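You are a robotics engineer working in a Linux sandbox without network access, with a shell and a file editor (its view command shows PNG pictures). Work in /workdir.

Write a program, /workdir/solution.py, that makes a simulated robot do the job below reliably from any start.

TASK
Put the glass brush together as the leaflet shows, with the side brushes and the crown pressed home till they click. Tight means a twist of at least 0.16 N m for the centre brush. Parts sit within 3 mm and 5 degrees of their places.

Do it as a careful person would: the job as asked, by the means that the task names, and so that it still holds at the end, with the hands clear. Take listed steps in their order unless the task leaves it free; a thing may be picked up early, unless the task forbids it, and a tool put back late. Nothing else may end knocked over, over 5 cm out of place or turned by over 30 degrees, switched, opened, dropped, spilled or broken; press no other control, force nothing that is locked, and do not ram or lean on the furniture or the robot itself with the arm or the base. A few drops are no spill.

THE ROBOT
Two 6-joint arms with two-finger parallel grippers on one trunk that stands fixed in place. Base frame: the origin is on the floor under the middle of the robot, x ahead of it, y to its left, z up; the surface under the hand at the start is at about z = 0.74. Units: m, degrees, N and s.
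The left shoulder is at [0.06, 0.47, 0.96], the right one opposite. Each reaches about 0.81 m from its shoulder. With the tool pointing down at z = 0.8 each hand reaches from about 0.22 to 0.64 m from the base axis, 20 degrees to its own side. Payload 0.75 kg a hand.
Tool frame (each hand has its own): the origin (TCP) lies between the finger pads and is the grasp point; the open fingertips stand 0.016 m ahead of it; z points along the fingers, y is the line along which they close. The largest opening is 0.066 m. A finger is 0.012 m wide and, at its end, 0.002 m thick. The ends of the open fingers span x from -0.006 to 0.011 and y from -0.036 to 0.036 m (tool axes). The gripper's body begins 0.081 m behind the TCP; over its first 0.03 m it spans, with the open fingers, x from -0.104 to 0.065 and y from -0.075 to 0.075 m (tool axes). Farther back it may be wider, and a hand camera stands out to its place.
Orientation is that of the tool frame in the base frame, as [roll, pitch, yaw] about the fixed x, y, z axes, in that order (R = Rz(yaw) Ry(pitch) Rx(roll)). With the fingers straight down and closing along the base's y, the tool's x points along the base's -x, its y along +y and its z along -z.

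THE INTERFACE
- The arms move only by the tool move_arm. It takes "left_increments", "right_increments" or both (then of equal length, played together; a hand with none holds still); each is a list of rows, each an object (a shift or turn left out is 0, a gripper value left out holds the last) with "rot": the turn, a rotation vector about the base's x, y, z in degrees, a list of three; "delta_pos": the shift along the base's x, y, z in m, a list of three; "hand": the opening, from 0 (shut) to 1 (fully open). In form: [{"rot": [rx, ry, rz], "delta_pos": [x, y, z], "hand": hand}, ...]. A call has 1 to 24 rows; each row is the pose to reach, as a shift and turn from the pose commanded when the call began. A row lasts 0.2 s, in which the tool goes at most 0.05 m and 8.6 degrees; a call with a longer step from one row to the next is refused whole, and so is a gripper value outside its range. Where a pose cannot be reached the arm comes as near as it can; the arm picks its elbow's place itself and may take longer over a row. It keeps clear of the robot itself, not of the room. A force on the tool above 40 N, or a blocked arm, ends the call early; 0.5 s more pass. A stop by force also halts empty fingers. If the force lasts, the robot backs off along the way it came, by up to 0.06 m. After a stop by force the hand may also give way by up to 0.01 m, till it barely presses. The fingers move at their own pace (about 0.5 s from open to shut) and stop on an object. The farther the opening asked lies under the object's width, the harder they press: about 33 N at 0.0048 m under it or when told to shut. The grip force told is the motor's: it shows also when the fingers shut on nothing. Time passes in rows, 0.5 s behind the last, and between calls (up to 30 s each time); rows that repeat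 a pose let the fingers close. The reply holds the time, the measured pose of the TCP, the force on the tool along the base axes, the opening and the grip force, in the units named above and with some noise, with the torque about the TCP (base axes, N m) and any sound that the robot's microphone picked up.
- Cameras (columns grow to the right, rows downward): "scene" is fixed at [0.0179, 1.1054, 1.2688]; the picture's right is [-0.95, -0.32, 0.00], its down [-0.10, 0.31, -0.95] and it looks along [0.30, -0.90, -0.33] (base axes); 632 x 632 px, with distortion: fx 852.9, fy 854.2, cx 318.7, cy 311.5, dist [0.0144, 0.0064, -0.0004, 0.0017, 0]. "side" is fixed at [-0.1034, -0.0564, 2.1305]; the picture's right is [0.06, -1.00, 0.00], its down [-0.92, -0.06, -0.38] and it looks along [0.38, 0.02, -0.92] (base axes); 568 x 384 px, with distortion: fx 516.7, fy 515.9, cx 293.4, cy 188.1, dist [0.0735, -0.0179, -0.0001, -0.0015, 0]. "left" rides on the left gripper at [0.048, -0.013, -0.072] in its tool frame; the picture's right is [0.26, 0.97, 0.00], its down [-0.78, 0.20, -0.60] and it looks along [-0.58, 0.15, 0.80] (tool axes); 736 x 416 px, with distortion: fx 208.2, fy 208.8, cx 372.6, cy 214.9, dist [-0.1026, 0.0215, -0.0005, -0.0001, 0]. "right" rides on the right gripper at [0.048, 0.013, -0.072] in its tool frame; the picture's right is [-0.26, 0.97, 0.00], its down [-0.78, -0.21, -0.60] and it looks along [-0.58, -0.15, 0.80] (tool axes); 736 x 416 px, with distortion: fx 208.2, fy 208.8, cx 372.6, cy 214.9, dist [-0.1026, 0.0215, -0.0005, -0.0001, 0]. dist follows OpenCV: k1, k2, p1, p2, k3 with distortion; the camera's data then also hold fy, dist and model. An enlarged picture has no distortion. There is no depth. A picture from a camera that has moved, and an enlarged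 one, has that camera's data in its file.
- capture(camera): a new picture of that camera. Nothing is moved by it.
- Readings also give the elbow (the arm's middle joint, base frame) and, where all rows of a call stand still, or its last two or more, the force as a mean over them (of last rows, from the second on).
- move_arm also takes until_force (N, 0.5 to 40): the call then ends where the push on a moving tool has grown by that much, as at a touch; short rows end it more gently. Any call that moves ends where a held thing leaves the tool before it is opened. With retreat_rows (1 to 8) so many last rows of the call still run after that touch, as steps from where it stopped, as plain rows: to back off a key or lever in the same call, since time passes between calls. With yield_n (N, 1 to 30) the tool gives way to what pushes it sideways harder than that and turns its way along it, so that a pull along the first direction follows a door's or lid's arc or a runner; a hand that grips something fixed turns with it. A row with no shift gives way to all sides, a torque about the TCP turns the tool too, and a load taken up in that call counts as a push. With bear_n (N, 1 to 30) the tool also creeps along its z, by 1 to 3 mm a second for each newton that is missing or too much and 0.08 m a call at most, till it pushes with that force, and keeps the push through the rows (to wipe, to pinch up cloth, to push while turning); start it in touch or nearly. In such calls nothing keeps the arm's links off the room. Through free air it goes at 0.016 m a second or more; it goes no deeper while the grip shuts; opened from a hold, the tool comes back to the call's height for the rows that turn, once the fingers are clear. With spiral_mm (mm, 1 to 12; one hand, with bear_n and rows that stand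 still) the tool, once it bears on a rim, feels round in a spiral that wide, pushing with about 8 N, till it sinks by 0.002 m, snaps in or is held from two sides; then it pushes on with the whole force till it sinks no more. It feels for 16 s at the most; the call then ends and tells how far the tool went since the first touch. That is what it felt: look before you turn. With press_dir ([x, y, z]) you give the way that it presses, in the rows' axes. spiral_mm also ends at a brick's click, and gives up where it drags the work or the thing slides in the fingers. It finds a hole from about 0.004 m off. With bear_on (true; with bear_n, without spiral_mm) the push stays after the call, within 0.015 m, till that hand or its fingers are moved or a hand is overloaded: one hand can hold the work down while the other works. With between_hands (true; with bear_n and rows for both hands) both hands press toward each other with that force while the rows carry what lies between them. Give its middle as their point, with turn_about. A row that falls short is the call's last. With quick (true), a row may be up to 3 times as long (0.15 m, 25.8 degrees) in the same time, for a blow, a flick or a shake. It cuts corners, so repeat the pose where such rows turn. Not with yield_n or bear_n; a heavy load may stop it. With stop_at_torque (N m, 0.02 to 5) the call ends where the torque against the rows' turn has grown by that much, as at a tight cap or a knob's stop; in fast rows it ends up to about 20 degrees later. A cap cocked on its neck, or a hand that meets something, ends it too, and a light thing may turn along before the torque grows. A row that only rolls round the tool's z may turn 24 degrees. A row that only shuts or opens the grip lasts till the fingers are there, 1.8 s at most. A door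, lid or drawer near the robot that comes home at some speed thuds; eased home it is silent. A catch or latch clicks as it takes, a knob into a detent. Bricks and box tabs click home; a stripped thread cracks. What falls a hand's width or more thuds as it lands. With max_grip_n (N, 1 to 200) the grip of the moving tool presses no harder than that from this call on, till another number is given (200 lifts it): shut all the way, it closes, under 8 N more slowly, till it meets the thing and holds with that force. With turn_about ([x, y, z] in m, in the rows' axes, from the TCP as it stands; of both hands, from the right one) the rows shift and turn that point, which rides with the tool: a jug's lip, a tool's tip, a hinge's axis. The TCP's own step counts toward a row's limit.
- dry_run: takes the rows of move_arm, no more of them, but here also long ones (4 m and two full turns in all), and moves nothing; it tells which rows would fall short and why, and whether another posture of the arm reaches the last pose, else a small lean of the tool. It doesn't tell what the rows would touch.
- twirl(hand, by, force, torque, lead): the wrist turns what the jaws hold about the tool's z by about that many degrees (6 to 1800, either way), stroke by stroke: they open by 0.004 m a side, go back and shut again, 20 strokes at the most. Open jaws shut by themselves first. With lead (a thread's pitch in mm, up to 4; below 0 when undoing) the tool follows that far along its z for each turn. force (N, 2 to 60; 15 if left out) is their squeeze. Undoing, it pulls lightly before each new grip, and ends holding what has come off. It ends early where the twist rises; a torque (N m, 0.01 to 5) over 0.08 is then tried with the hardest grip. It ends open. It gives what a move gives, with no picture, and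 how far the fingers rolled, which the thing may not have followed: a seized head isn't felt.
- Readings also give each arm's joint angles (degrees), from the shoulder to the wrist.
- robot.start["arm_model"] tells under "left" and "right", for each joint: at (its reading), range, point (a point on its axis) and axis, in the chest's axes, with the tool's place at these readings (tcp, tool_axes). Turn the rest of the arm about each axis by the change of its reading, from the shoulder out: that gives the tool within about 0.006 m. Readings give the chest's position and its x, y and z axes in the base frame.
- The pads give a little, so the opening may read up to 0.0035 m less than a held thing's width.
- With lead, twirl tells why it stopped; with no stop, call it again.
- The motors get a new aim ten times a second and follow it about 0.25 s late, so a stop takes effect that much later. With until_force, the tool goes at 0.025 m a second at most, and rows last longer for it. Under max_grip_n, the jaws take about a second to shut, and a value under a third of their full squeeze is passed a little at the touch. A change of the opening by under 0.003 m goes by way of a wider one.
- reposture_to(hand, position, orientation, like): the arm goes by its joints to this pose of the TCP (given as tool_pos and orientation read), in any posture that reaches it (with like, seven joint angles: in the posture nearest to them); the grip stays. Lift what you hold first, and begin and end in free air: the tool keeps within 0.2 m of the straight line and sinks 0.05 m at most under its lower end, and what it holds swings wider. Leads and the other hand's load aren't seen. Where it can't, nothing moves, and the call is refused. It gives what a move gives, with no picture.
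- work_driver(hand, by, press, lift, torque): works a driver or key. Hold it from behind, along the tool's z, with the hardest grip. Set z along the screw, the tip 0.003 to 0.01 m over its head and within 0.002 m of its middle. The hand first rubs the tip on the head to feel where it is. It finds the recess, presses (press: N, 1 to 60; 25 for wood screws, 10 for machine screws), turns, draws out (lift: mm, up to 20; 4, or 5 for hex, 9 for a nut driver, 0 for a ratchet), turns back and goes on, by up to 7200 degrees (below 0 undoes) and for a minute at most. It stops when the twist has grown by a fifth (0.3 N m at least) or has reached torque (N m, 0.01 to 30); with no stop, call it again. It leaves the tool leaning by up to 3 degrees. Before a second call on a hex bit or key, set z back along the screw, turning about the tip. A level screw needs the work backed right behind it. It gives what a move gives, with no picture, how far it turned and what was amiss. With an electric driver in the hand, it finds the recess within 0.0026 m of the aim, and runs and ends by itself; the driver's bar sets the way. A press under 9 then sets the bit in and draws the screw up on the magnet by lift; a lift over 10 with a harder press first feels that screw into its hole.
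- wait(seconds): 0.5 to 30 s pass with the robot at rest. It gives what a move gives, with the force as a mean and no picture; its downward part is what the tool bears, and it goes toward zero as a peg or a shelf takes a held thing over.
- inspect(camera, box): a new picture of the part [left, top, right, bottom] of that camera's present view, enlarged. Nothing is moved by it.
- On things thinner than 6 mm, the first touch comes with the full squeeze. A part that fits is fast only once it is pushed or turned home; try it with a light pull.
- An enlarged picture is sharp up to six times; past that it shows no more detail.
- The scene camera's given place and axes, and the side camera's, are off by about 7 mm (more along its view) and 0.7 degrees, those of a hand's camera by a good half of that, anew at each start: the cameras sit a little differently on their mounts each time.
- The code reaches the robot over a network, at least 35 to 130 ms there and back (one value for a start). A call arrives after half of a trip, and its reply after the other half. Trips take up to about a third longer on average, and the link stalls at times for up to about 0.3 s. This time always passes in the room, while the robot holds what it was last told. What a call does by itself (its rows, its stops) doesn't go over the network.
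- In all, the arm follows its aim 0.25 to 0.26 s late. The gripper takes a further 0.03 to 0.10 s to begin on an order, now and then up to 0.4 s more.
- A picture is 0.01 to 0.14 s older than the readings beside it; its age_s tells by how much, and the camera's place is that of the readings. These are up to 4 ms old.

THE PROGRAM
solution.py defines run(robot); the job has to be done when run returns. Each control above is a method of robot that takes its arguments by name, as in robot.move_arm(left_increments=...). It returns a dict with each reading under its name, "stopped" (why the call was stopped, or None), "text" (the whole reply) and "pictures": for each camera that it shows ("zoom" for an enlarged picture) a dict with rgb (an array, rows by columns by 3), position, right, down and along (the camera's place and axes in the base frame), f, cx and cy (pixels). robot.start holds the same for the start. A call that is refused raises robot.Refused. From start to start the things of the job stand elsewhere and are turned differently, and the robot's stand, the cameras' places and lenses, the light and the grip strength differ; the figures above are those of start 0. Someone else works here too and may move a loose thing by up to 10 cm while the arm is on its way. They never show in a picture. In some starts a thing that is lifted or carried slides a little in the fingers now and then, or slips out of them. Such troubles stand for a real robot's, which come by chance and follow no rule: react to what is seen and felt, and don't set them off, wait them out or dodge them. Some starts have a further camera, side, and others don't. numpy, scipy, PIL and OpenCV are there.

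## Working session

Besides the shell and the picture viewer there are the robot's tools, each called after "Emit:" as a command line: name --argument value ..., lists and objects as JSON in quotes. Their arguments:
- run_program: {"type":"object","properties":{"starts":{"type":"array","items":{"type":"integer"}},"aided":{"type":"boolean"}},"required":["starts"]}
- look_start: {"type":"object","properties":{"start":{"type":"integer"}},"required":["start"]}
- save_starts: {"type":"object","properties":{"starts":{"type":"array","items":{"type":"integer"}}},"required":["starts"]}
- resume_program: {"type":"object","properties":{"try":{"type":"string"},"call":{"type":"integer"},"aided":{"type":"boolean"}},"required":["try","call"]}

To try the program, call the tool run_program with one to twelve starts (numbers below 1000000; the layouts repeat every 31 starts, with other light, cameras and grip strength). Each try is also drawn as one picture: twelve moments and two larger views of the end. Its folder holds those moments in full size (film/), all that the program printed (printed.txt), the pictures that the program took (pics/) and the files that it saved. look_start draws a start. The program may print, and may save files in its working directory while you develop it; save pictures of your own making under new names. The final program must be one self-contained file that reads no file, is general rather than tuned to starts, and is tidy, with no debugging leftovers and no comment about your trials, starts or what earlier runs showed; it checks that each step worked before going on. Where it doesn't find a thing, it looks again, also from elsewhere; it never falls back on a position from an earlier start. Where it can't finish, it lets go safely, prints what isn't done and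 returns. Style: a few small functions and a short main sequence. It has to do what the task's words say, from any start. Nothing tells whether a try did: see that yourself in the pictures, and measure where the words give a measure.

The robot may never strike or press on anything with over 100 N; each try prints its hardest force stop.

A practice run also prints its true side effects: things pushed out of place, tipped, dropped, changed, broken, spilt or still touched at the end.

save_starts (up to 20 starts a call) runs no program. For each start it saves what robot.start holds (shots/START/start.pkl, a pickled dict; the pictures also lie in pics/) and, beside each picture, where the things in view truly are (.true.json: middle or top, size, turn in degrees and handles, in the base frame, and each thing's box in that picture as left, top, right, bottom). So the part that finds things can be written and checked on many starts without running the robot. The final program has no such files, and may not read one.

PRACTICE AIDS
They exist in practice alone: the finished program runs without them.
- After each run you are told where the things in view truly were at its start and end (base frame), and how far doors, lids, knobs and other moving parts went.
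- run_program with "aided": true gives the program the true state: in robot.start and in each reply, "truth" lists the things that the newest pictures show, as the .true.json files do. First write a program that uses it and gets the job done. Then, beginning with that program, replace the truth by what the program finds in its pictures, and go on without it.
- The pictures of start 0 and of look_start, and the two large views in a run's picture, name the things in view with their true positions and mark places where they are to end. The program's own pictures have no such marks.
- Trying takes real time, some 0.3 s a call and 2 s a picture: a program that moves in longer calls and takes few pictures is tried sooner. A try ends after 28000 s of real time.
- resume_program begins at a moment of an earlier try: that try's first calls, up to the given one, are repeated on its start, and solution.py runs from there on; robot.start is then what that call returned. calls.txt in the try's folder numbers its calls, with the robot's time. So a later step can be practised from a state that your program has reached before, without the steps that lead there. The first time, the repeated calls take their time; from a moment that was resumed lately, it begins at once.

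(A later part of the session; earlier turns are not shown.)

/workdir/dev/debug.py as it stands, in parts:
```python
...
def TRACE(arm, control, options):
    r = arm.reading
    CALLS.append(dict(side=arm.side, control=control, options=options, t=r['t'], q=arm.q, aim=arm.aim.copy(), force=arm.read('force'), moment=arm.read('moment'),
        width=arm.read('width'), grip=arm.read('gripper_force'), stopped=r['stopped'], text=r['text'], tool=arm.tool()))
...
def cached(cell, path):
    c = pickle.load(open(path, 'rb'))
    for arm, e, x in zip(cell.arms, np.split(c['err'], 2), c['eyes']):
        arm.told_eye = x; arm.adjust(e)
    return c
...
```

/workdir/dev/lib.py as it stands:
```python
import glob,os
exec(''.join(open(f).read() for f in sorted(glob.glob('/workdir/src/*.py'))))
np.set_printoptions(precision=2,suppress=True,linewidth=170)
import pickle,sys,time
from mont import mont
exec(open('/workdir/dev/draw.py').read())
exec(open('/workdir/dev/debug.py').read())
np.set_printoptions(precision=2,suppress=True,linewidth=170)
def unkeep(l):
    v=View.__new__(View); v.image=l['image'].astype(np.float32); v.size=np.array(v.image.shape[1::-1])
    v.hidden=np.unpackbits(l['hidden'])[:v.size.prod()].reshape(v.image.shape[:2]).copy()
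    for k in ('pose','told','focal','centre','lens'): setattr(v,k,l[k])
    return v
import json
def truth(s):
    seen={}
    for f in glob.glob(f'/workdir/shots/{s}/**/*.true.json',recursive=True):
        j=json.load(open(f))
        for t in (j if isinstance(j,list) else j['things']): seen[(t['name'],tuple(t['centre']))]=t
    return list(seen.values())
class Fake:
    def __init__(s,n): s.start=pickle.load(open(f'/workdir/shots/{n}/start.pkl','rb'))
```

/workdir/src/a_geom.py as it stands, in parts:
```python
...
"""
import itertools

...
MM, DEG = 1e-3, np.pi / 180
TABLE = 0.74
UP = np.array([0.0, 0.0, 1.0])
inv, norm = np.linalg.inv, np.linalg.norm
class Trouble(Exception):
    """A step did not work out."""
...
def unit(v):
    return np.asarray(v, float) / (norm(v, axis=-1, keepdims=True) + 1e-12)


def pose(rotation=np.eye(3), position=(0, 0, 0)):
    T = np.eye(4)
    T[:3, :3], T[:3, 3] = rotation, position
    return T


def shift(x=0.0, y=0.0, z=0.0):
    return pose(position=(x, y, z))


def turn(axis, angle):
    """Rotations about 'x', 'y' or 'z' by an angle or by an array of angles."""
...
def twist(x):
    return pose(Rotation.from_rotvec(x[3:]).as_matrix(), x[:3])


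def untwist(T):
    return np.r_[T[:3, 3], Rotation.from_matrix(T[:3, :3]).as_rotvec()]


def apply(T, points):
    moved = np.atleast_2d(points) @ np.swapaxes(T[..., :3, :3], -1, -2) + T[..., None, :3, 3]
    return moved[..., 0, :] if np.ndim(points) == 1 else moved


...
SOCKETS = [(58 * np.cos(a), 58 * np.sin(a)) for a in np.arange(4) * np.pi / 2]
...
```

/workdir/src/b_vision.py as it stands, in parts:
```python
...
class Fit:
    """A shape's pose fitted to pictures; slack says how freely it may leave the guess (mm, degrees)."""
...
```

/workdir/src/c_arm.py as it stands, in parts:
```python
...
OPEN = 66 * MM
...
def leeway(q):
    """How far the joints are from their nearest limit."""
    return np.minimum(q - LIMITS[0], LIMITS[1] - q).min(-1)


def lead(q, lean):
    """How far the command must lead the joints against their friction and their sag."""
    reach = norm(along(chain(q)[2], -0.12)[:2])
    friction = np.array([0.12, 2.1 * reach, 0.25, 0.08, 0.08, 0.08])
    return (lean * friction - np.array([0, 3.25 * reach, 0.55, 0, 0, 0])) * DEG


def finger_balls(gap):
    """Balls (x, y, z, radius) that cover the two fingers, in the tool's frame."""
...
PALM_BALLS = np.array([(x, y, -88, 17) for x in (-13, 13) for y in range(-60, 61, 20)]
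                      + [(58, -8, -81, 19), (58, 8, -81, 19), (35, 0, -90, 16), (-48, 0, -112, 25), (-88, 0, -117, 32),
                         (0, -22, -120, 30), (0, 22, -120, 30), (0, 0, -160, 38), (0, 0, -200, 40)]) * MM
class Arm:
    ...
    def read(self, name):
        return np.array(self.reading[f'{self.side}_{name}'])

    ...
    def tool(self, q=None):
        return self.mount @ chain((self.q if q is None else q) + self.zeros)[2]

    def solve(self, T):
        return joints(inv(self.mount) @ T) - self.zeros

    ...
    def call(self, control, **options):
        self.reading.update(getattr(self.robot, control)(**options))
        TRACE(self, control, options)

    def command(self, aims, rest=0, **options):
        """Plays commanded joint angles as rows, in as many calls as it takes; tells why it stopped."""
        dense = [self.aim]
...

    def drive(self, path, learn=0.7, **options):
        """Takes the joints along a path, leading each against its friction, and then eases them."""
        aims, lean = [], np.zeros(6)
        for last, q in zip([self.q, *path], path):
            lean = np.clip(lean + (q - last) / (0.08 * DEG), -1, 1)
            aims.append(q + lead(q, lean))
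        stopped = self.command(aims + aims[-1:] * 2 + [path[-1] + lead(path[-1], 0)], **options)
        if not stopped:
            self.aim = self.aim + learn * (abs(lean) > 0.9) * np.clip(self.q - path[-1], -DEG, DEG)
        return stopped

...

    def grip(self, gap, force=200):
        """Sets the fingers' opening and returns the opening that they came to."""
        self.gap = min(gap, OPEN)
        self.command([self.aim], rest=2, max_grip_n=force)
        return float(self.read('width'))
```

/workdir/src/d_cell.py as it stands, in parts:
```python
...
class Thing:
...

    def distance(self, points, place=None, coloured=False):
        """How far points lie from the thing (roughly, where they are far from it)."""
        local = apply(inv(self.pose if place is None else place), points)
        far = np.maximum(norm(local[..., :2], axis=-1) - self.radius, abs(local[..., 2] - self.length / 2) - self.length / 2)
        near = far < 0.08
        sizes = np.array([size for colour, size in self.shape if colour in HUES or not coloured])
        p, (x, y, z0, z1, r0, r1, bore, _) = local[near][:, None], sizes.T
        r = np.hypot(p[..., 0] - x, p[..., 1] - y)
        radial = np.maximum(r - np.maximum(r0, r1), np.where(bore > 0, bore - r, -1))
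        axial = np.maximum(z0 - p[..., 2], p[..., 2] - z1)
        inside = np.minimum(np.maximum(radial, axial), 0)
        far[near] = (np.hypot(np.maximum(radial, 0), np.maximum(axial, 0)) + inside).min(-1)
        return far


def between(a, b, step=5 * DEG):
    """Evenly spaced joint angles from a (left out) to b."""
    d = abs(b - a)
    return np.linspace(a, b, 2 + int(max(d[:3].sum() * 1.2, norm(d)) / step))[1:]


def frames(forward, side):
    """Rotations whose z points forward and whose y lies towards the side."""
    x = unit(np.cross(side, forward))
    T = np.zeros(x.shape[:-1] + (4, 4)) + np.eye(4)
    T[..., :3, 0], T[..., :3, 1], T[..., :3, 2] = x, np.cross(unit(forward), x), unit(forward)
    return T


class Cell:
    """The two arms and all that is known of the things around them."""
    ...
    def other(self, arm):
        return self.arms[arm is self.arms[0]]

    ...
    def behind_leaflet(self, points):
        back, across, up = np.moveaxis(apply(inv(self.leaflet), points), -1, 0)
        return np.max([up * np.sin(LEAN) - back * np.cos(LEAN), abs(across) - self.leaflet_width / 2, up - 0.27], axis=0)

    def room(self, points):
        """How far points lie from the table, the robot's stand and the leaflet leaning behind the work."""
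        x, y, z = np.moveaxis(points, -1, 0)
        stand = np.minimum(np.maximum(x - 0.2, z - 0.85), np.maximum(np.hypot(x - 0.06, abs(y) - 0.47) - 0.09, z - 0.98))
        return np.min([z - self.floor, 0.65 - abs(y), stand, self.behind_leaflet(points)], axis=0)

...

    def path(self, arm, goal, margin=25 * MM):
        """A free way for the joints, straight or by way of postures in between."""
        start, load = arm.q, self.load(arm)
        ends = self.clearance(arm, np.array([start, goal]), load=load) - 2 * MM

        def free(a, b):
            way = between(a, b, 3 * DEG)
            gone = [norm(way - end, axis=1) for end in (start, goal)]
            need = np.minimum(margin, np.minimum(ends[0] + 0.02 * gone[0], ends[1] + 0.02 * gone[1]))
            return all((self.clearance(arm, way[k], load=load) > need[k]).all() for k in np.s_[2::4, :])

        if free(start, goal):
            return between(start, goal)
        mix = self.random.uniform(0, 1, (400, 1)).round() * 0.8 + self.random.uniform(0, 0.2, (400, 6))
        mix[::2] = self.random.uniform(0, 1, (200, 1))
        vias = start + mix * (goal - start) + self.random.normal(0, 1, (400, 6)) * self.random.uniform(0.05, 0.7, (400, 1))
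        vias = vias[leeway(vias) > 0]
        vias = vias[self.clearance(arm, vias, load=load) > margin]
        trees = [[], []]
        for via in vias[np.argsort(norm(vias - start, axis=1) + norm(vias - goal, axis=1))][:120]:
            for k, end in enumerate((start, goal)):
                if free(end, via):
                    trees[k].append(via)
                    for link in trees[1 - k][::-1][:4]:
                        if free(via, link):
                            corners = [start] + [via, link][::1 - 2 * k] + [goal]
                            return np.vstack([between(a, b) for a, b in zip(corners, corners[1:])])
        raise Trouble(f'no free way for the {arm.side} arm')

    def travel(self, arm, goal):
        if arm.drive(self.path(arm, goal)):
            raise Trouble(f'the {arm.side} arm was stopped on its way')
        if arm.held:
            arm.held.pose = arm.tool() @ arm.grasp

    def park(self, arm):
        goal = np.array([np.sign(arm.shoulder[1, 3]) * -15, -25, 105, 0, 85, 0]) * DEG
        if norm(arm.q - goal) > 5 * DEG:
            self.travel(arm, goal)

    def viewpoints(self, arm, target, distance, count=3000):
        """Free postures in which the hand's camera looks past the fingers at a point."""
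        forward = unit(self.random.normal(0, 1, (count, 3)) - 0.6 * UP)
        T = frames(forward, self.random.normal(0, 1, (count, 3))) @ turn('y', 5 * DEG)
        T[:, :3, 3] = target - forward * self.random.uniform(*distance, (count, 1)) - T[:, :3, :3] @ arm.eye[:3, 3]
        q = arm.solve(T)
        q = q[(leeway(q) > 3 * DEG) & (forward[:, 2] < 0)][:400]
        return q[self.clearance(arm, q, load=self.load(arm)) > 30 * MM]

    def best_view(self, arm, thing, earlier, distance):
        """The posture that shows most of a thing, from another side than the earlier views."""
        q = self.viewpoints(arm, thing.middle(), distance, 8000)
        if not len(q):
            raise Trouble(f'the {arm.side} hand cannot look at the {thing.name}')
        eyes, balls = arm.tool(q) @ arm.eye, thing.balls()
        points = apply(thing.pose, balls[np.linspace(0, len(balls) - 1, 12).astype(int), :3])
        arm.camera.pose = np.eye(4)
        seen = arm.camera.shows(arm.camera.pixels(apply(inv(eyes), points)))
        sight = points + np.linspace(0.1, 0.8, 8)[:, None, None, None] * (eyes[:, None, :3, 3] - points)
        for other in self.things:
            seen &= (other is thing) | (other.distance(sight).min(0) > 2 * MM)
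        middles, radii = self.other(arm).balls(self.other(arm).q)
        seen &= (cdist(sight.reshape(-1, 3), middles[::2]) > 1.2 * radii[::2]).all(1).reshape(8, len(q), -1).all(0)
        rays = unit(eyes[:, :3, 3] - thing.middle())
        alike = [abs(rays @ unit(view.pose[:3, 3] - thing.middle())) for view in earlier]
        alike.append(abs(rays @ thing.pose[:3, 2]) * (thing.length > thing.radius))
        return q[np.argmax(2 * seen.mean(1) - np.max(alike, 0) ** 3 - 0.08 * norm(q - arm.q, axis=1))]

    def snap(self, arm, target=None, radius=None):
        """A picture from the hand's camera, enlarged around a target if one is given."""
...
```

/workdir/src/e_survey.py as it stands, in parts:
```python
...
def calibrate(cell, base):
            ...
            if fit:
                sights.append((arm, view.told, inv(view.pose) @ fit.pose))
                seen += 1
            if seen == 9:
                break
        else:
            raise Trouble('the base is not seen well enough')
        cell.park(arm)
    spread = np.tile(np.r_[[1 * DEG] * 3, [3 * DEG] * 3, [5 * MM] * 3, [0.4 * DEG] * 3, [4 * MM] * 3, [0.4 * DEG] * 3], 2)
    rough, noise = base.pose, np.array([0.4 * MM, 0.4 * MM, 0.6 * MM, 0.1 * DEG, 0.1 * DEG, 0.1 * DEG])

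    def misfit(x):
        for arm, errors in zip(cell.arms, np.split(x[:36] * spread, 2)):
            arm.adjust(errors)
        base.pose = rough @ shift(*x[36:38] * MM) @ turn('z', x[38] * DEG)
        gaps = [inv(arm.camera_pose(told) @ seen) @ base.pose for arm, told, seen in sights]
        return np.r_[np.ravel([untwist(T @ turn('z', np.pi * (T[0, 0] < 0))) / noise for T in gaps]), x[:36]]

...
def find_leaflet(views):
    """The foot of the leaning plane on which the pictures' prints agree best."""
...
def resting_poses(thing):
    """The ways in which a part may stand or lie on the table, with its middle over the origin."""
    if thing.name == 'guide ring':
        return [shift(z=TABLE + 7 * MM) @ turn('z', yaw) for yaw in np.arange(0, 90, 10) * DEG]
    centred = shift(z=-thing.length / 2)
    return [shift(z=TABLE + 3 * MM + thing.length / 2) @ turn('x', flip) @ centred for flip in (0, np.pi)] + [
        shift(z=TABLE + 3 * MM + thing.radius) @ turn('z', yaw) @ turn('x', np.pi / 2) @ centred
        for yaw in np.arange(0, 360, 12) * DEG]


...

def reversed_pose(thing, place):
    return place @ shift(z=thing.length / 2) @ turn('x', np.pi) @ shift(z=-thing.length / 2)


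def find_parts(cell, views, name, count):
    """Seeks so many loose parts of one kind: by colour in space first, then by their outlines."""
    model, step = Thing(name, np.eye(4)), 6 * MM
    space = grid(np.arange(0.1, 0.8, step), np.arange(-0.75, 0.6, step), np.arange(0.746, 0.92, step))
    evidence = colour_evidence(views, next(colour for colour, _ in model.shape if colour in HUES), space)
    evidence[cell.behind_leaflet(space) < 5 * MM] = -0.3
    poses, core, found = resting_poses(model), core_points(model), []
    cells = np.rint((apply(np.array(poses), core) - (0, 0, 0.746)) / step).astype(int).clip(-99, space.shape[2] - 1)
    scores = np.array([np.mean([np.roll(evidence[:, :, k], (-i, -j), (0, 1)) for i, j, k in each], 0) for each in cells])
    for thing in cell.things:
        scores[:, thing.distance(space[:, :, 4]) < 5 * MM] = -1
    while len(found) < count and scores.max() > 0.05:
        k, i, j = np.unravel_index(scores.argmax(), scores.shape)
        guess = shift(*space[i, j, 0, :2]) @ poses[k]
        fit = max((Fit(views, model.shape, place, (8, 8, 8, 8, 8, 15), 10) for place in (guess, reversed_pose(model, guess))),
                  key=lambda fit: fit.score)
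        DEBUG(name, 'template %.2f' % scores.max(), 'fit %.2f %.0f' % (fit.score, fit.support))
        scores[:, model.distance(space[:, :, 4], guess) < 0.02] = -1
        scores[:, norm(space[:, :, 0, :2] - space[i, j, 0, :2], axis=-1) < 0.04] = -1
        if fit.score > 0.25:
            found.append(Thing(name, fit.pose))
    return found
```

```bash
cd /workdir; python3 - <<'EOF'
s=open('src/d_cell.py').read()
a=s.index('    def room(self, points):'); b=s.index('    def path(self')
s=s[:a]+'''    def room(self, points, floor):
        """How far points lie from the table, the side walls, the robot's stand and the leaflet."""
        x, y, z = np.moveaxis(points, -1, 0)
        stand = np.minimum(np.maximum(x - 0.2, z - 0.85), np.maximum(np.hypot(x - 0.06, abs(y) - 0.47) - 0.09, z - 0.98))
        return np.min([z - floor, 0.66 - abs(y), stand, self.behind_leaflet(points)], axis=0)

    def clearance(self, arm, q, gap=None, load=None, ignore=None, floor=None):
        """How near the arm and its load come to things and to the room, at each of these joint angles."""
        points, radii = arm.balls(q, gap, load)
        free = self.room(points, floor or self.floor)
        for thing in self.things:
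            if thing not in (ignore, arm.held):
                free = np.minimum(free, thing.distance(points))
        return (free - radii).min(-1)

    def apart(self, arm, q, load=None):
        """How near the arm and its load come to the other arm as that stands now."""
        points, radii = arm.balls(q, None, load)
        theirs, sizes = self.other(arm).balls(self.other(arm).q)
        free = np.ones(points.shape[:-1])
        near = ((points > theirs.min(0) - 0.17) & (points < theirs.max(0) + 0.17)).all(-1)
        free[near] = (cdist(points[near], theirs) - sizes).min(-1, initial=1)
        return (free - radii).min(-1)

    def freedom(self, arm, q):
        load = self.load(arm)
        return np.minimum(self.clearance(arm, q, load=load), self.apart(arm, q, load) - 10 * MM)

'''+s[b:]
s=s.replace('''        start, load = arm.q, self.load(arm)
        ends = self.clearance(arm, np.array([start, goal]), load=load) - 2 * MM
''','''        start = arm.q
        ends = self.freedom(arm, np.array([start, goal])) - 2 * MM
''').replace("self.clearance(arm, way[k], load=load)","self.freedom(arm, way[k])").replace("self.clearance(arm, vias, load=load)","self.freedom(arm, vias)")
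s=s.replace("ends[0] + 0.02 * gone[0], ends[1] + 0.02 * gone[1]","ends[0] + 0.03 * gone[0], ends[1] + 0.03 * gone[1]")
s=s.replace("return q[self.clearance(arm, q, load=self.load(arm)) > 30 * MM]","return q[(self.freedom(arm, q) > 30 * MM) & (self.apart(arm, q) > 60 * MM)]")
a=s.index('    def travel(self'); b=s.index('    def park(self')
s=s[:a]+'''    def travel(self, arm, goal):
        way = np.vstack([arm.q, self.path(arm, goal)])
        slowness = np.clip(40 * MM / np.maximum(self.freedom(arm, way), 1 * MM), 1, 3).round().astype(int)
        steps = [np.linspace(a, b, 1 + max(m, n))[1:] for a, b, m, n in zip(way, way[1:], slowness, slowness[1:])]
        arm.drive(np.vstack(steps))

    def staging(self, arm, T):
        """The freest pose near a tool pose from which a straight way leads to it."""
        offsets = np.r_[[0 * UP], unit(self.random.normal(0, 1, (60, 3)) + UP) * self.random.uniform(0.02, 0.07, (60, 1))]
        q = arm.solve(np.array([[shift(*s * offset) @ T for offset in offsets] for s in (0.15, 0.35, 0.65, 1)]))
        free = self.freedom(arm, q)
        usable = (leeway(q) > min(3 * DEG, leeway(q[0, 0]))).all(0) & (free > free[0, 0] - 1 * MM).all(0)
        merit = np.minimum(free[-1], 35 * MM) - 0.05 * norm(offsets, axis=1)
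        return shift(*offsets[np.argmax(np.where(usable, merit, -1))]) @ T

    def approach(self, arm, T):
        self.travel(arm, arm.solve(self.staging(arm, T)))
        arm.glide(T)

'''+s[b:]
s=s.replace('''        if norm(arm.q - goal) > 5 * DEG:
            self.travel(arm, goal)''','''        if norm(arm.q - goal) > 5 * DEG:
            self.withdraw(arm)
            self.travel(arm, goal)

    def withdraw(self, arm):
        if self.freedom(arm, arm.q) < 25 * MM:
            arm.glide(self.staging(arm, arm.tool()))''')
s=s.replace('''    def best_view(self, arm, thing, earlier, distance):
        """The posture that shows most of a thing, from another side than the earlier views."""
        q = self.viewpoints(arm, thing.middle(), distance, 8000)
        if not len(q):
            raise Trouble(f'the {arm.side} hand cannot look at the {thing.name}')
        eyes, balls = arm.tool(q) @ arm.eye, thing.balls()
        points = apply(thing.pose, balls[np.linspace(0, len(balls) - 1, 12).astype(int), :3])
''','''    def best_view(self, arm, things, earlier):
        """The posture that shows most of some things, from another side than the earlier views."""
        thing, points = things[0], np.vstack([each.marks() for each in things])
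        middle, radius = bounds(points)
        q = self.viewpoints(arm, middle, (0.13 + 0.8 * radius, 0.25 + 0.8 * radius), 8000)
        if not len(q):
            raise Trouble(f'the {arm.side} hand cannot look at the {thing.name}')
        eyes = arm.tool(q) @ arm.eye
''')
s=s.replace('''        for other in self.things:
            seen &= (other is thing) | (other.distance(sight).min(0) > 2 * MM)''','''        for other in self.things:
            seen &= (other in things) | (other.distance(sight).min(0) > 2 * MM)''')
s=s.replace('''        rays = unit(eyes[:, :3, 3] - thing.middle())
        alike = [abs(rays @ unit(view.pose[:3, 3] - thing.middle())) for view in earlier]
        alike.append(abs(rays @ thing.pose[:3, 2]) * (thing.length > thing.radius))
        return q[np.argmax(2 * seen.mean(1) - np.max(alike, 0) ** 3 - 0.08 * norm(q - arm.q, axis=1))]
''','''        rays = unit(eyes[:, :3, 3] - middle)
        alike = [abs(rays @ unit(view.pose[:3, 3] - middle)) for view in earlier]
        alike.append(abs(rays @ thing.pose[:3, 2]) * (thing.length > thing.radius))
        return q[np.argmax(2 * seen.mean(1) - np.max(alike, 0) ** 3 - 0.08 * norm(q - arm.q, axis=1))]

    def look(self, arm, things, count=2):
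        """Enlarged pictures of some things from different sides; with no count, one from where the arm is."""
        middle, radius = bounds(np.vstack([each.marks() for each in things]))
        views = []
        for _ in range(max(count, 1)):
            if count:
                self.travel(arm, self.best_view(arm, things, views))
            views.append(self.snap(arm, middle, radius + 0.02))
        return views
''')
s=s.replace('''    def distance(self, points, place=None''','''    def marks(self):
        """A few points of the thing's skin, in the room."""
        balls = self.balls()
        return apply(self.pose, balls[np.linspace(0, len(balls) - 1, 12).astype(int), :3])

    def distance(self, points, place=None''')
s=s.replace('''def between(a, b''','''def bounds(points):
    middle = (points.min(0) + points.max(0)) / 2
    return middle, norm(points - middle, axis=1).max()


def between(a, b''')
open('src/d_cell.py','w').write(s)

s=open('src/c_arm.py').read()
s=s.replace('''        TRACE(self, control, options)
''','''        TRACE(self, control, options)
        if self.held:
            self.held.pose = self.tool() @ self.grasp
''')
a=s.index('    def drive(self'); b=s.index('    def grip(self')
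s=s[:a]+'''    def drive(self, path, learn=0.7, **stops):
        """Takes the joints along a path, leading each against its friction; tells if an asked stop came."""
        aims, lean = [], np.zeros(6)
        for last, q in zip([self.q, *path], path):
            lean = np.clip(lean + (q - last) / (0.08 * DEG), -1, 1)
            aims.append(q + lead(q, lean))
        stopped = self.command(aims + aims[-1:] * 2 + [path[-1] + lead(path[-1], 0)], **stops)
        if stopped and not stops:
            raise Trouble(f'the {self.side} arm was stopped: {stopped}')
        if not stopped:
            self.aim = self.aim + learn * (abs(lean) > 0.9) * np.clip(self.q - path[-1], -DEG, DEG)
        return stopped

    def glide(self, goal, tries=1, pace=12 * MM, learn=0.7):
        """Takes the tool straight to a pose and corrects it there."""
        for k in range(tries):
            start = self.tool()
            way = untwist(inv(start) @ goal)
            size = max(norm(way[:3]), 0.15 * norm(way[3:]))
            if k and size < 1 * MM:
                break
            steps = np.linspace(0, 1, 2 + int(size / pace))[1:]
            self.drive(self.solve(np.array([start @ twist(s * way) for s in steps])), learn)

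'''+s[b:]
open('src/c_arm.py','w').write(s)

s=open('src/e_survey.py').read()
s=s.replace('''    return [shift(z=TABLE + 3 * MM + thing.length / 2) @ turn('x', flip) @ centred for flip in (0, np.pi)] + [
        shift(z=TABLE + 3 * MM + thing.radius) @ turn('z', yaw) @ turn('x', np.pi / 2) @ centred
        for yaw in np.arange(0, 360, 12) * DEG]''','''    return [shift(z=TABLE + 3 * MM)] + [shift(z=TABLE + 3 * MM + thing.radius) @ turn('z', yaw) @ turn('x', np.pi / 2) @ centred
                                        for yaw in np.arange(0, 360, 12) * DEG]''')
s=s.replace('''def reversed_pose(thing, place):
    return place @ shift(z=thing.length / 2) @ turn('x', np.pi) @ shift(z=-thing.length / 2)
''','''def fit_resting(thing, views, guess, others=()):
    """Fits a loose part: plumb if it stands, and either way round if it lies."""
    if thing.name == 'guide ring':
        return Fit(views, thing.shape, guess, (8, 8, 8, 8, 8, 15), 10, others)
    if guess[2, 2] > 0.9:
        return Fit(views, thing.shape, shift(*guess[:3, 3]), (8, 8, 8, 0.2, 0.2, 1), 10, others)
    about = guess @ shift(z=thing.length / 2) @ turn('x', np.pi) @ shift(z=-thing.length / 2)
    return max((Fit(views, thing.shape, T, (8, 8, 8, 8, 8, 1), 10, others) for T in (guess, about)), key=lambda fit: fit.score)
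''')
s=s.replace('''        fit = max((Fit(views, model.shape, place, (8, 8, 8, 8, 8, 15), 10) for place in (guess, reversed_pose(model, guess))),
                  key=lambda fit: fit.score)
''','''        fit = fit_resting(model, views, guess)
''')
open('src/e_survey.py','w').write(s)
EOF
cat > src/f_route.py <<'EOF'


# ---------------------------------------------------------------- grasps and routes

Grasp = namedtuple('Grasp', 'pose width cost mounts')
BACK = 35 * MM


def grasps(height, width, depth, tilts, mounts=True, out=0, turns=(0,)):
    """Grasps at a height on a part's axis (mm), with the tool leaning away from that axis by the tilts."""
    return [Grasp(turn('z', a * DEG) @ shift(0, out * MM, height * MM) @ turn('y', tilt * DEG) @ turn('x', np.pi)
                  @ turn('z', flip) @ shift(-2 * MM, 0, -depth * MM), width * MM, abs(tilt) / 120 * mounts, mounts)
            for tilt in tilts for flip in (0, np.pi) for a in turns]


SIDE_GRASPS = grasps(129, 18, 8, range(0, 91, 15)) + grasps(66, 45, 9, (60, 75, 90, 105, 120), False)
GRASPS = {
    'centre brush': grasps(151, 29, 7, range(0, 91, 15)) + grasps(80, 53, 9, (60, 75, 90, 105, 120), False),
    'crown': grasps(8, 30, 12, range(0, 46, 15)),
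    'red brush': SIDE_GRASPS,
    'blue brush': SIDE_GRASPS,
    'guide ring': grasps(6, 10, 12, (-30, -15, 0, 15, 30), out=58, turns=(33, 45, 57)),
}


def spins(thing):
    """The turns about its axis that leave a part as it was."""
    return turn('z', np.arange(0, 360, 90 if thing.name == 'guide ring' else 10) * DEG)


def spread(thing, width):
    """How far the fingers open to pass round a part."""
    return min(width + (12 if thing.name == 'guide ring' else 18) * MM, OPEN)


def strain(cell, arm, thing, T, gap, rise):
    """How hard it is to work at these tool poses: to be there, back off and rise; infinite if impossible."""
    q = arm.solve(np.array([T, T @ shift(z=-BACK), shift(z=rise) @ T]))
    slack = np.where(abs(T[..., 2, 1]) < 0.3, leeway(q).min(0), -1)
    free = np.full(slack.shape, -1.0)
    if (slack > 1 * DEG).any():
        free[slack > 1 * DEG] = cell.clearance(arm, q[:, slack > 1 * DEG], gap, ignore=thing, floor=TABLE - 4 * MM).min(0)
    return np.where(free > 0, 4 * DEG / abs(slack) + 3 * MM / abs(free), np.inf)


def easiest(cell, arm, thing, place, grasp, rise):
    """The strain and the tool's pose for the best turn of a grasp about a part that is at a place."""
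    T = place @ spins(thing) @ grasp.pose
    costs = strain(cell, arm, thing, T, spread(thing, grasp.width), rise)
    costs += 0.5 * (1 + T[:, 2, 2]) * (place[2, 2] < 0.9) + 0.02 * abs(arm.solve(T)[:, [3, 5]]).sum(1)
    return costs.min(), T[costs.argmin()]


def mounting_costs(cell, thing, seat):
    return [(grasp.cost + easiest(cell, arm, thing, seat, grasp, 45 * MM)[0], arm, grasp)
            for arm in cell.arms for grasp in GRASPS[thing.name] if grasp.mounts]


def plan(cell, thing, seat):
    """The best way to a seat: its cost, and the arm, grasp and tool pose with which to take the part."""
    ends, routes = mounting_costs(cell, thing, seat), []
    for arm, grasp in itertools.product(cell.arms, GRASPS[thing.name]):
        if grasp.mounts:
            onward = min(cost for cost, who, how in ends if who is arm and how is grasp)
        else:
            onward = min(cost for cost, who, _ in ends if who is not arm) + 0.6
        if onward < np.inf:
            cost, T = easiest(cell, arm, thing, thing.pose, grasp, 50 * MM)
            routes.append((cost + onward, arm, grasp, T))
    return min(routes, key=lambda route: route[0], default=(np.inf, None, None, None))


def meeting(cell, giver, grasp):
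    """Where in the air the other hand can take a held part by this grasp: the giver's joint angles."""
    taker, thing, count = cell.other(giver), giver.held, 20000
    places = frames(unit(cell.random.normal(0, 1, (count, 3)) + UP), cell.random.normal(0, 1, (count, 3)))
    places[:, :3, 3] = cell.random.uniform((0.25, -0.2, 0.92), (0.45, 0.2, 1.12), (count, 3))
    giving = giver.solve(places @ inv(giver.grasp))
    slack = leeway(giving)
    places, giving, slack = (a[slack > 10 * DEG][:1500] for a in (places, giving, slack))
    taking = taker.solve(places[:, None] @ spins(thing)[::3] @ grasp.pose)
    slack = np.minimum(slack[:, None], leeway(taking))
    options = []
    for i, j in zip(*np.unravel_index(np.argsort(-slack, axis=None)[:150], slack.shape)):
        (ours, sizes), (theirs, radii) = giver.balls(giving[i]), taker.balls(taking[i, j], spread(thing, grasp.width))
        free = min(cell.clearance(giver, giving[i], load=cell.load(giver)) - 0.03,
                   cell.clearance(taker, taking[i, j], ignore=thing) - 0.03, (cdist(ours, theirs) - radii - sizes[:, None]).min())
        if free > 15 * MM and slack[i, j] > 8 * DEG:
            options.append((min(free, 0.04) / 0.04 + slack[i, j] + 0.5 * places[i, 2, 2], giving[i], taking[i, j]))
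    if not options:
        raise Trouble(f'the hands cannot meet to pass the {thing.name}')
    return max(options, key=lambda option: option[0])[1:]
EOF
sed -i 's/^import itertools$/import itertools\nfrom collections import namedtuple/' src/a_geom.py
sed -i 's/spread = np.tile(np.r_\[\[1 \* DEG\]/sizes = np.tile(np.r_[[1 * DEG]/; s/x\[:36\] \* spread/x[:36] * sizes/' src/e_survey.py
cat > dev/p1.py <<'EOF'
from lib import *
SEATS={'centre brush':30.3,'crown':192.3,'guide ring':162}
for s in map(int,sys.argv[1:]):
    views=[unkeep(l) for l in pickle.load(open(f'runs/015_start{s}/log.pkl','rb'))]
    cell=Cell(Fake(s)); c=cached(cell,f'runs/015_start{s}/cal.pkl'); base=Thing('base',c['base']); cell.things=[base]
    cell.leaflet=find_leaflet(views); cell.leaflet_width=0.48; cell.floor=TABLE+0.015
    DEBUG=lambda *a:None
    for name,n in [('centre brush',1),('crown',1),('red brush',2),('blue brush',2),('guide ring',1)]:
        cell.things+=find_parts(cell,views,name,n)
    pickle.dump(dict(things=[(t.name,t.pose) for t in cell.things],leaflet=cell.leaflet),open(f'runs/015_start{s}/things.pkl','wb'))
    print('==',s,base.pose[:2,3]); ks=iter([0,2,1,3])
    for th in cell.things[1:]:
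        seat=base.pose@(shift(z=SEATS[th.name]*MM) if th.name in SEATS else shift(*np.array(SOCKETS[next(ks)])*MM,24*MM))
        t0=time.time(); cost,arm,g,T=plan(cell,th,seat); t1=time.time()-t0
        if arm is None: print(th.name,'NO ROUTE',th.middle()); continue
        tilt=lambda g:round(np.arccos(-g.pose[2,2])/DEG)
        e=min(mounting_costs(cell,th,seat),key=lambda e:e[0]+9*(e[1] is arm))
        txt=''
        if not g.mounts:
            arm.held,arm.grasp=th,inv(T)@th.pose; t0=time.time(); a,b=meeting(cell,arm,e[2]); arm.held=None; txt='-> %s %d cost %.2f meet %s %s %.1fs'%(e[1].side,tilt(e[2]),e[0],(a/DEG).round(),(b/DEG).round(),time.time()-t0)
        print(' ',th.name.ljust(12),'lying' if th.pose[2,2]<.9 else 'stand',th.middle()[:2],'cost %.2f'%cost,arm.side,tilt(g),'lean %.0f'%(np.arccos(-T[2,2])/DEG),txt,'%.1fs'%t1)
        th.pose=seat
EOF
export PYTHONPATH=$PYTHONPATH:dev OMP_NUM_THREADS=1 OPENBLAS_NUM_THREADS=1; (python3 dev/p1.py 0 1 2 3 > /tmp/o1 2>&1 &  python3 dev/p1.py 4 5 6 7 > /tmp/o2 2>&1; wait); cat /tmp/o1 /tmp/o2
```

```text
centre brush template 0.27 fit 0.39 445
crown template 0.55 fit 0.38 169
red brush template 0.62 fit 0.48 639
red brush template 0.32 fit 0.35 196
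blue brush template 0.65 fit 0.51 596
blue brush template 0.61 fit 0.36 298
guide ring template 0.67 fit 0.71 1205
== 0 [ 0.45 -0.08]
  centre brush stand [ 0.57 -0.23] cost 0.45 right 15 lean 15  0.1s
  crown        stand [ 0.35 -0.22] cost 0.87 right 15 lean 15  0.1s
  red brush    lying [0.41 0.2 ] cost 1.29 left 90 lean 0 -> right 0 cost 0.45 meet [-40.  19.  98. -63.  73.  89.] [ 54.  15.  81.  33.  59. -11.] 0.3s 0.1s
Traceback (most recent call last):
  File "/workdir/dev/p1.py", line 20, in <module>
    arm.held,arm.grasp=th,inv(T)@th.pose; t0=time.time(); a,b=meeting(cell,arm,e[2]); arm.held=None; txt='-> %s %d cost %.2f meet %s %s %.1fs'%(e[1].side,tilt(e[2]),e[0],(a/DEG).round(),(b/DEG).round(),time.time()-t0)
                                                              ~~~~~~~^^^^^^^^^^^^^^^
  File "<string>", line 934, in meeting
lib.Trouble: the hands cannot meet to pass the red brush
centre brush template 0.41 fit 0.46 732
crown template 0.57 fit 0.54 145
red brush template 0.67 fit 0.45 503
red brush template 0.39 fit 0.42 207
blue brush template 0.68 fit 0.54 671
blue brush template 0.52 fit 0.43 456
guide ring template 0.66 fit 0.73 1030
== 4 [ 0.36 -0.11]
  centre brush stand [ 0.45 -0.25] cost 0.28 right 0 lean 0  0.1s
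  crown        stand [ 0.24 -0.41] cost 1.01 right 30 lean 30  0.1s
  red brush    stand [0.36 0.02] cost 0.65 left 15 lean 15  0.2s
Traceback (most recent call last):
  File "/workdir/dev/p1.py", line 20, in <module>
    arm.held,arm.grasp=th,inv(T)@th.pose; t0=time.time(); a,b=meeting(cell,arm,e[2]); arm.held=None; txt='-> %s %d cost %.2f meet %s %s %.1fs'%(e[1].side,tilt(e[2]),e[0],(a/DEG).round(),(b/DEG).round(),time.time()-t0)
                                                              ~~~~~~~^^^^^^^^^^^^^^^
  File "<string>", line 934, in meeting
lib.Trouble: the hands cannot meet to pass the red brush
```

```bash
cd /workdir; python3 - <<'EOF'
s=open('src/f_route.py').read()
s=s.replace("abs(tilt) / 120 * mounts","abs(tilt) / 90 * mounts").replace("3 * MM / abs(free)","2 * MM / abs(free)")
a=s.index('def mounting_costs')
s=s[:a]+'''def mountings(cell, thing, seat):
    """The arms and grasps that can set a part on its seat, with their costs, the best first."""
    found = [(grasp.cost + easiest(cell, arm, thing, seat, grasp, 45 * MM)[0], arm, grasp)
             for arm in cell.arms for grasp in GRASPS[thing.name] if grasp.mounts]
    return sorted((each for each in found if each[0] < np.inf), key=lambda each: each[0])


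def free_turns(thing, held_at, grasp):
    """The tool poses of a grasp, in the part's frame, that keep clear of a hand that holds it already."""
    T = spins(thing)[::2] @ grasp.pose
    ours, theirs = (np.vstack([finger_balls(gap), PALM_BALLS]) for gap in (OPEN, spread(thing, grasp.width)))
    gaps = [cdist(apply(held_at, ours[:, :3]), apply(each, theirs[:, :3])) - theirs[:, 3] - ours[:, 3:] for each in T]
    return T[np.min(gaps, axis=(1, 2)) > 18 * MM]


def heir(ends, giver, thing, held_at):
    """The cost and the grasp with which the other hand best takes a part over."""
    return next(((cost + 0.7, grasp) for cost, arm, grasp in ends
                 if arm is not giver and len(free_turns(thing, held_at, grasp)) > 3), (np.inf, None))


def plan(cell, thing, seat):
    """The best way to a seat: its cost, and the arm, grasp and tool pose with which to take the part."""
    ends, routes = mountings(cell, thing, seat), [(np.inf, None, None, None)]
    for arm, grasp in itertools.product(cell.arms, GRASPS[thing.name]):
        cost, T = easiest(cell, arm, thing, thing.pose, grasp, 50 * MM)
        if grasp.mounts:
            routes += [(cost + onward, arm, grasp, T) for onward, who, how in ends if who is arm and how is grasp]
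        elif cost < np.inf:
            routes.append((cost + heir(ends, arm, thing, grasp.pose)[0], arm, grasp, T))
    return min(routes, key=lambda route: route[0])


def meeting(cell, giver, grasp):
    """The joint angles of both arms at which the other hand can take a held part by this grasp."""
    taker, thing, count = cell.other(giver), giver.held, 20000
    places = frames(unit(cell.random.normal(0, 1, (count, 3)) + UP), cell.random.normal(0, 1, (count, 3)))
    places[:, :3, 3] = cell.random.uniform((0.25, -0.2, 0.92), (0.45, 0.2, 1.12), (count, 3))
    places = places[leeway(giver.solve(places @ inv(giver.grasp))) > 12 * DEG][:1500]
    giving, turns = giver.solve(places @ inv(giver.grasp)), free_turns(thing, inv(giver.grasp), grasp)
    taking = taker.solve(places[:, None] @ turns)
    slack = np.minimum(leeway(giving)[:, None], leeway(taking))
    merit = np.minimum(slack, 25 * DEG) + 0.2 * places[:, None, 2, 2]
    for i, j in zip(*np.unravel_index(np.argsort(-merit, axis=None)[:400], merit.shape)):
        (ours, sizes), (theirs, radii) = giver.balls(giving[i]), taker.balls(taking[i, j], spread(thing, grasp.width))
        free = min(cell.clearance(giver, giving[i], load=cell.load(giver)), cell.clearance(taker, taking[i, j], ignore=thing))
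        if slack[i, j] > 10 * DEG and free > 60 * MM and (cdist(ours, theirs) - radii - sizes[:, None]).min() > 17 * MM:
            return giving[i], taking[i, j]
    raise Trouble(f'the hands cannot meet to pass the {thing.name}')
'''
open('src/f_route.py','w').write(s)
s=open('dev/p1.py').read()
s=s.replace("e=min(mounting_costs(cell,th,seat),key=lambda e:e[0]+9*(e[1] is arm))","e=heir(mountings(cell,th,seat),arm,th,g.pose) if not g.mounts else 0").replace("e[2]","e[1]").replace("e[1].side,","'',").replace("    DEBUG=lambda *a:None\n","    import lib; lib.DEBUG=lambda *a:None\n")
open('dev/p1.py','w').write(s)
EOF
export PYTHONPATH=$PYTHONPATH:dev OMP_NUM_THREADS=1 OPENBLAS_NUM_THREADS=1; (python3 dev/p1.py 0 1 2 3 > /tmp/o1 2>&1 &  python3 dev/p1.py 4 5 6 7 > /tmp/o2 2>&1; wait); cat /tmp/o1 /tmp/o2
```

```text
== 0 [ 0.45 -0.08]
  centre brush stand [ 0.57 -0.23] cost 0.47 right 15 lean 15  0.1s
  crown        stand [ 0.35 -0.22] cost 0.76 right 15 lean 15  0.1s
  red brush    lying [0.41 0.2 ] cost 1.29 left 90 lean 0 ->  0 cost 1.08 meet [ -79.   31.   89.  108.   54. -113.] [48. 17. 63. 12. 93. 50.] 0.0s 0.1s
  red brush    stand [0.37 0.31] cost 1.82 left 60 lean 60 ->  30 cost 1.38 meet [-58.  32.  56. -56.  65.  76.] [66. -8. 83. -7. 80. 19.] 0.0s 0.2s
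  blue brush   lying [0.34 0.02] cost 1.37 left 75 lean 18 ->  0 cost 0.97 meet [-92.  34.  64.  82.  69. 104.] [62. -6. 79.  3. 91. 51.] 0.1s 0.2s
  blue brush   stand [0.53 0.06] cost 1.04 left 30 lean 30  0.1s
  guide ring   stand [ 0.48 -0.45] cost 1.12 right 30 lean 29  0.1s
== 1 [ 0.47 -0.05]
  centre brush lying [ 0.57 -0.37] cost 1.73 right 105 lean 15 ->  45 cost 1.44 meet [  72.   18.   90. -131.   47.  126.] [-51.   7.  54.  -4.  71.   2.] 0.0s 0.1s
  crown        stand [ 0.54 -0.22] cost 1.34 right 15 lean 15  0.0s
  red brush    stand [0.53 0.15] cost 0.69 left 15 lean 16  0.1s
  red brush    lying [0.33 0.16] cost 1.68 left 90 lean 5 ->  15 cost 1.45 meet [-43.  26.  98. -93.  67. -56.] [57. 24. 55. 12. 93. 78.] 0.0s 0.1s
  blue brush   stand [ 0.32 -0.07] cost 0.45 right 0 lean 0  0.2s
  blue brush   stand [0.47 0.33] cost 0.97 left 30 lean 30  0.1s
  guide ring   stand [ 0.38 -0.47] cost 1.18 right 30 lean 25  0.1s
== 2 [ 0.47 -0.12]
  centre brush stand [ 0.58 -0.31] cost 0.43 right 0 lean 0  0.1s
  crown        stand [ 0.46 -0.27] cost 0.76 right 0 lean 0  0.1s
  red brush    stand [0.5  0.28] cost 1.65 left 60 lean 60 ->  30 cost 1.36 meet [-84.  25.  86.  66.  58. -96.] [ 53.   9.  82.  27.  74. -70.] 0.0s 0.1s
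  red brush    stand [0.56 0.15] cost 0.86 left 30 lean 30  0.1s
  blue brush   stand [0.52 0.06] cost 1.32 left 45 lean 45  0.1s
  blue brush   stand [0.36 0.27] cost 1.59 left 75 lean 75 ->  15 cost 1.07 meet [-47.  20.  90. -89.  45. 107.] [ 55.  16.  57.   4.  87. -20.] 0.0s 0.2s
  guide ring   stand [ 0.48 -0.49] cost 1.16 right 0 lean 7  0.1s
== 3 [ 0.41 -0.11]
  centre brush stand [ 0.42 -0.32] cost 0.27 right 0 lean 0  0.2s
  crown        stand [ 0.46 -0.24] cost 0.79 right 0 lean 0  0.1s
  red brush    stand [0.36 0.02] cost 0.63 right 15 lean 15  0.2s
  red brush    stand [0.42 0.24] cost 1.51 left 75 lean 75 ->  15 cost 1.12 meet [ -81.   18.  108.  111.   44. -132.] [ 62.   9.  78.   6.  79. -19.] 0.0s 0.2s
  blue brush   lying [0.47 0.16] cost 1.23 left 90 lean 10 ->  0 cost 0.94 meet [ -45.   21.  107. -104.   59.  130.] [ 63.  22.  59.   0.  90. -98.] 0.0s 0.2s
  blue brush   lying [0.47 0.04] cost 1.46 left 45 lean 38  0.2s
  guide ring   stand [ 0.34 -0.55] cost 1.06 right 30 lean 28  0.1s
== 4 [ 0.36 -0.11]
  centre brush stand [ 0.45 -0.25] cost 0.26 right 0 lean 0  0.1s
  crown        stand [ 0.24 -0.41] cost 0.93 right 30 lean 30  0.1s
  red brush    stand [0.36 0.02] cost 0.63 left 15 lean 15  0.2s
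  red brush    stand [0.33 0.26] cost 1.66 left 60 lean 60 ->  45 cost 1.45 meet [-44.  20.  95. -64.  65. -69.] [  78.   12.   88.  -45.   51. -119.] 0.0s 0.2s
  blue brush   lying [0.58 0.16] cost 1.75 left 60 lean 33  0.2s
  blue brush   stand [0.47 0.05] cost 0.96 left 30 lean 30  0.2s
  guide ring   stand [ 0.34 -0.52] cost 1.07 right 30 lean 30  0.1s
== 5 [ 0.36 -0.06]
  centre brush stand [ 0.45 -0.2 ] cost 0.29 right 0 lean 0  0.1s
  crown        stand [ 0.28 -0.19] cost 0.77 right 0 lean 0  0.1s
  red brush    stand [0.44 0.15] cost 0.52 left 15 lean 15  0.2s
  red brush    lying [0.36 0.28] cost 1.32 left 105 lean 17 ->  0 cost 1.00 meet [ -77.   36.   78.  131.   48. -118.] [ 48. -10.  87.   6.  85. -71.] 0.1s 0.1s
  blue brush   stand [0.31 0.06] cost 0.62 right 15 lean 15  0.3s
  blue brush   stand [0.45 0.28] cost 0.77 left 15 lean 15  0.2s
  guide ring   stand [ 0.36 -0.39] cost 1.08 right 30 lean 30  0.1s
== 6 [ 0.45 -0.  ]
  centre brush stand [ 0.56 -0.22] cost 0.66 right 30 lean 30  0.1s
  crown        stand [ 0.61 -0.14] cost 1.54 right 30 lean 30  0.0s
  red brush    stand [0.37 0.13] cost 0.53 left 15 lean 15  0.2s
  red brush    stand [0.49 0.39] cost 1.78 left 60 lean 60 ->  30 cost 1.44 meet [ -85.   30.   78.   61.   71. -100.] [ 51.  16.  71.  30.  91. -88.] 0.0s 0.1s
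  blue brush   lying [0.45 0.24] cost 1.28 left 90 lean 3 ->  0 cost 1.07 meet [-56.  32.  67. -74.  41.  76.] [40. -3. 83. 18. 89. 66.] 0.1s 0.1s
  blue brush   stand [0.57 0.3 ] cost 0.90 left 30 lean 30  0.1s
  guide ring   stand [ 0.52 -0.34] cost 1.17 right 30 lean 30  0.1s
== 7 [ 0.38 -0.15]
  centre brush stand [ 0.58 -0.26] cost 0.45 right 15 lean 15  0.1s
  crown        stand [ 0.41 -0.45] cost 0.63 right 0 lean 0  0.1s
  red brush    lying [0.57 0.22] cost 1.40 left 90 lean 10 ->  0 cost 0.97 meet [-44.  23. 101. -97.  63. 133.] [64. 24. 54. -6. 91. 50.] 0.1s 0.1s
  red brush    lying [0.37 0.11] cost 1.23 left 90 lean 1 ->  0 cost 0.99 meet [-44.  39.  69. -73.  85. 112.] [66. 13. 73. -9. 80. 51.] 0.1s 0.2s
  blue brush   stand [0.57 0.05] cost 1.34 left 45 lean 46  0.2s
  blue brush   stand [0.44 0.28] cost 1.33 left 45 lean 45  0.2s
  guide ring   stand [ 0.53 -0.47] cost 1.06 right 30 lean 30  0.1s
```

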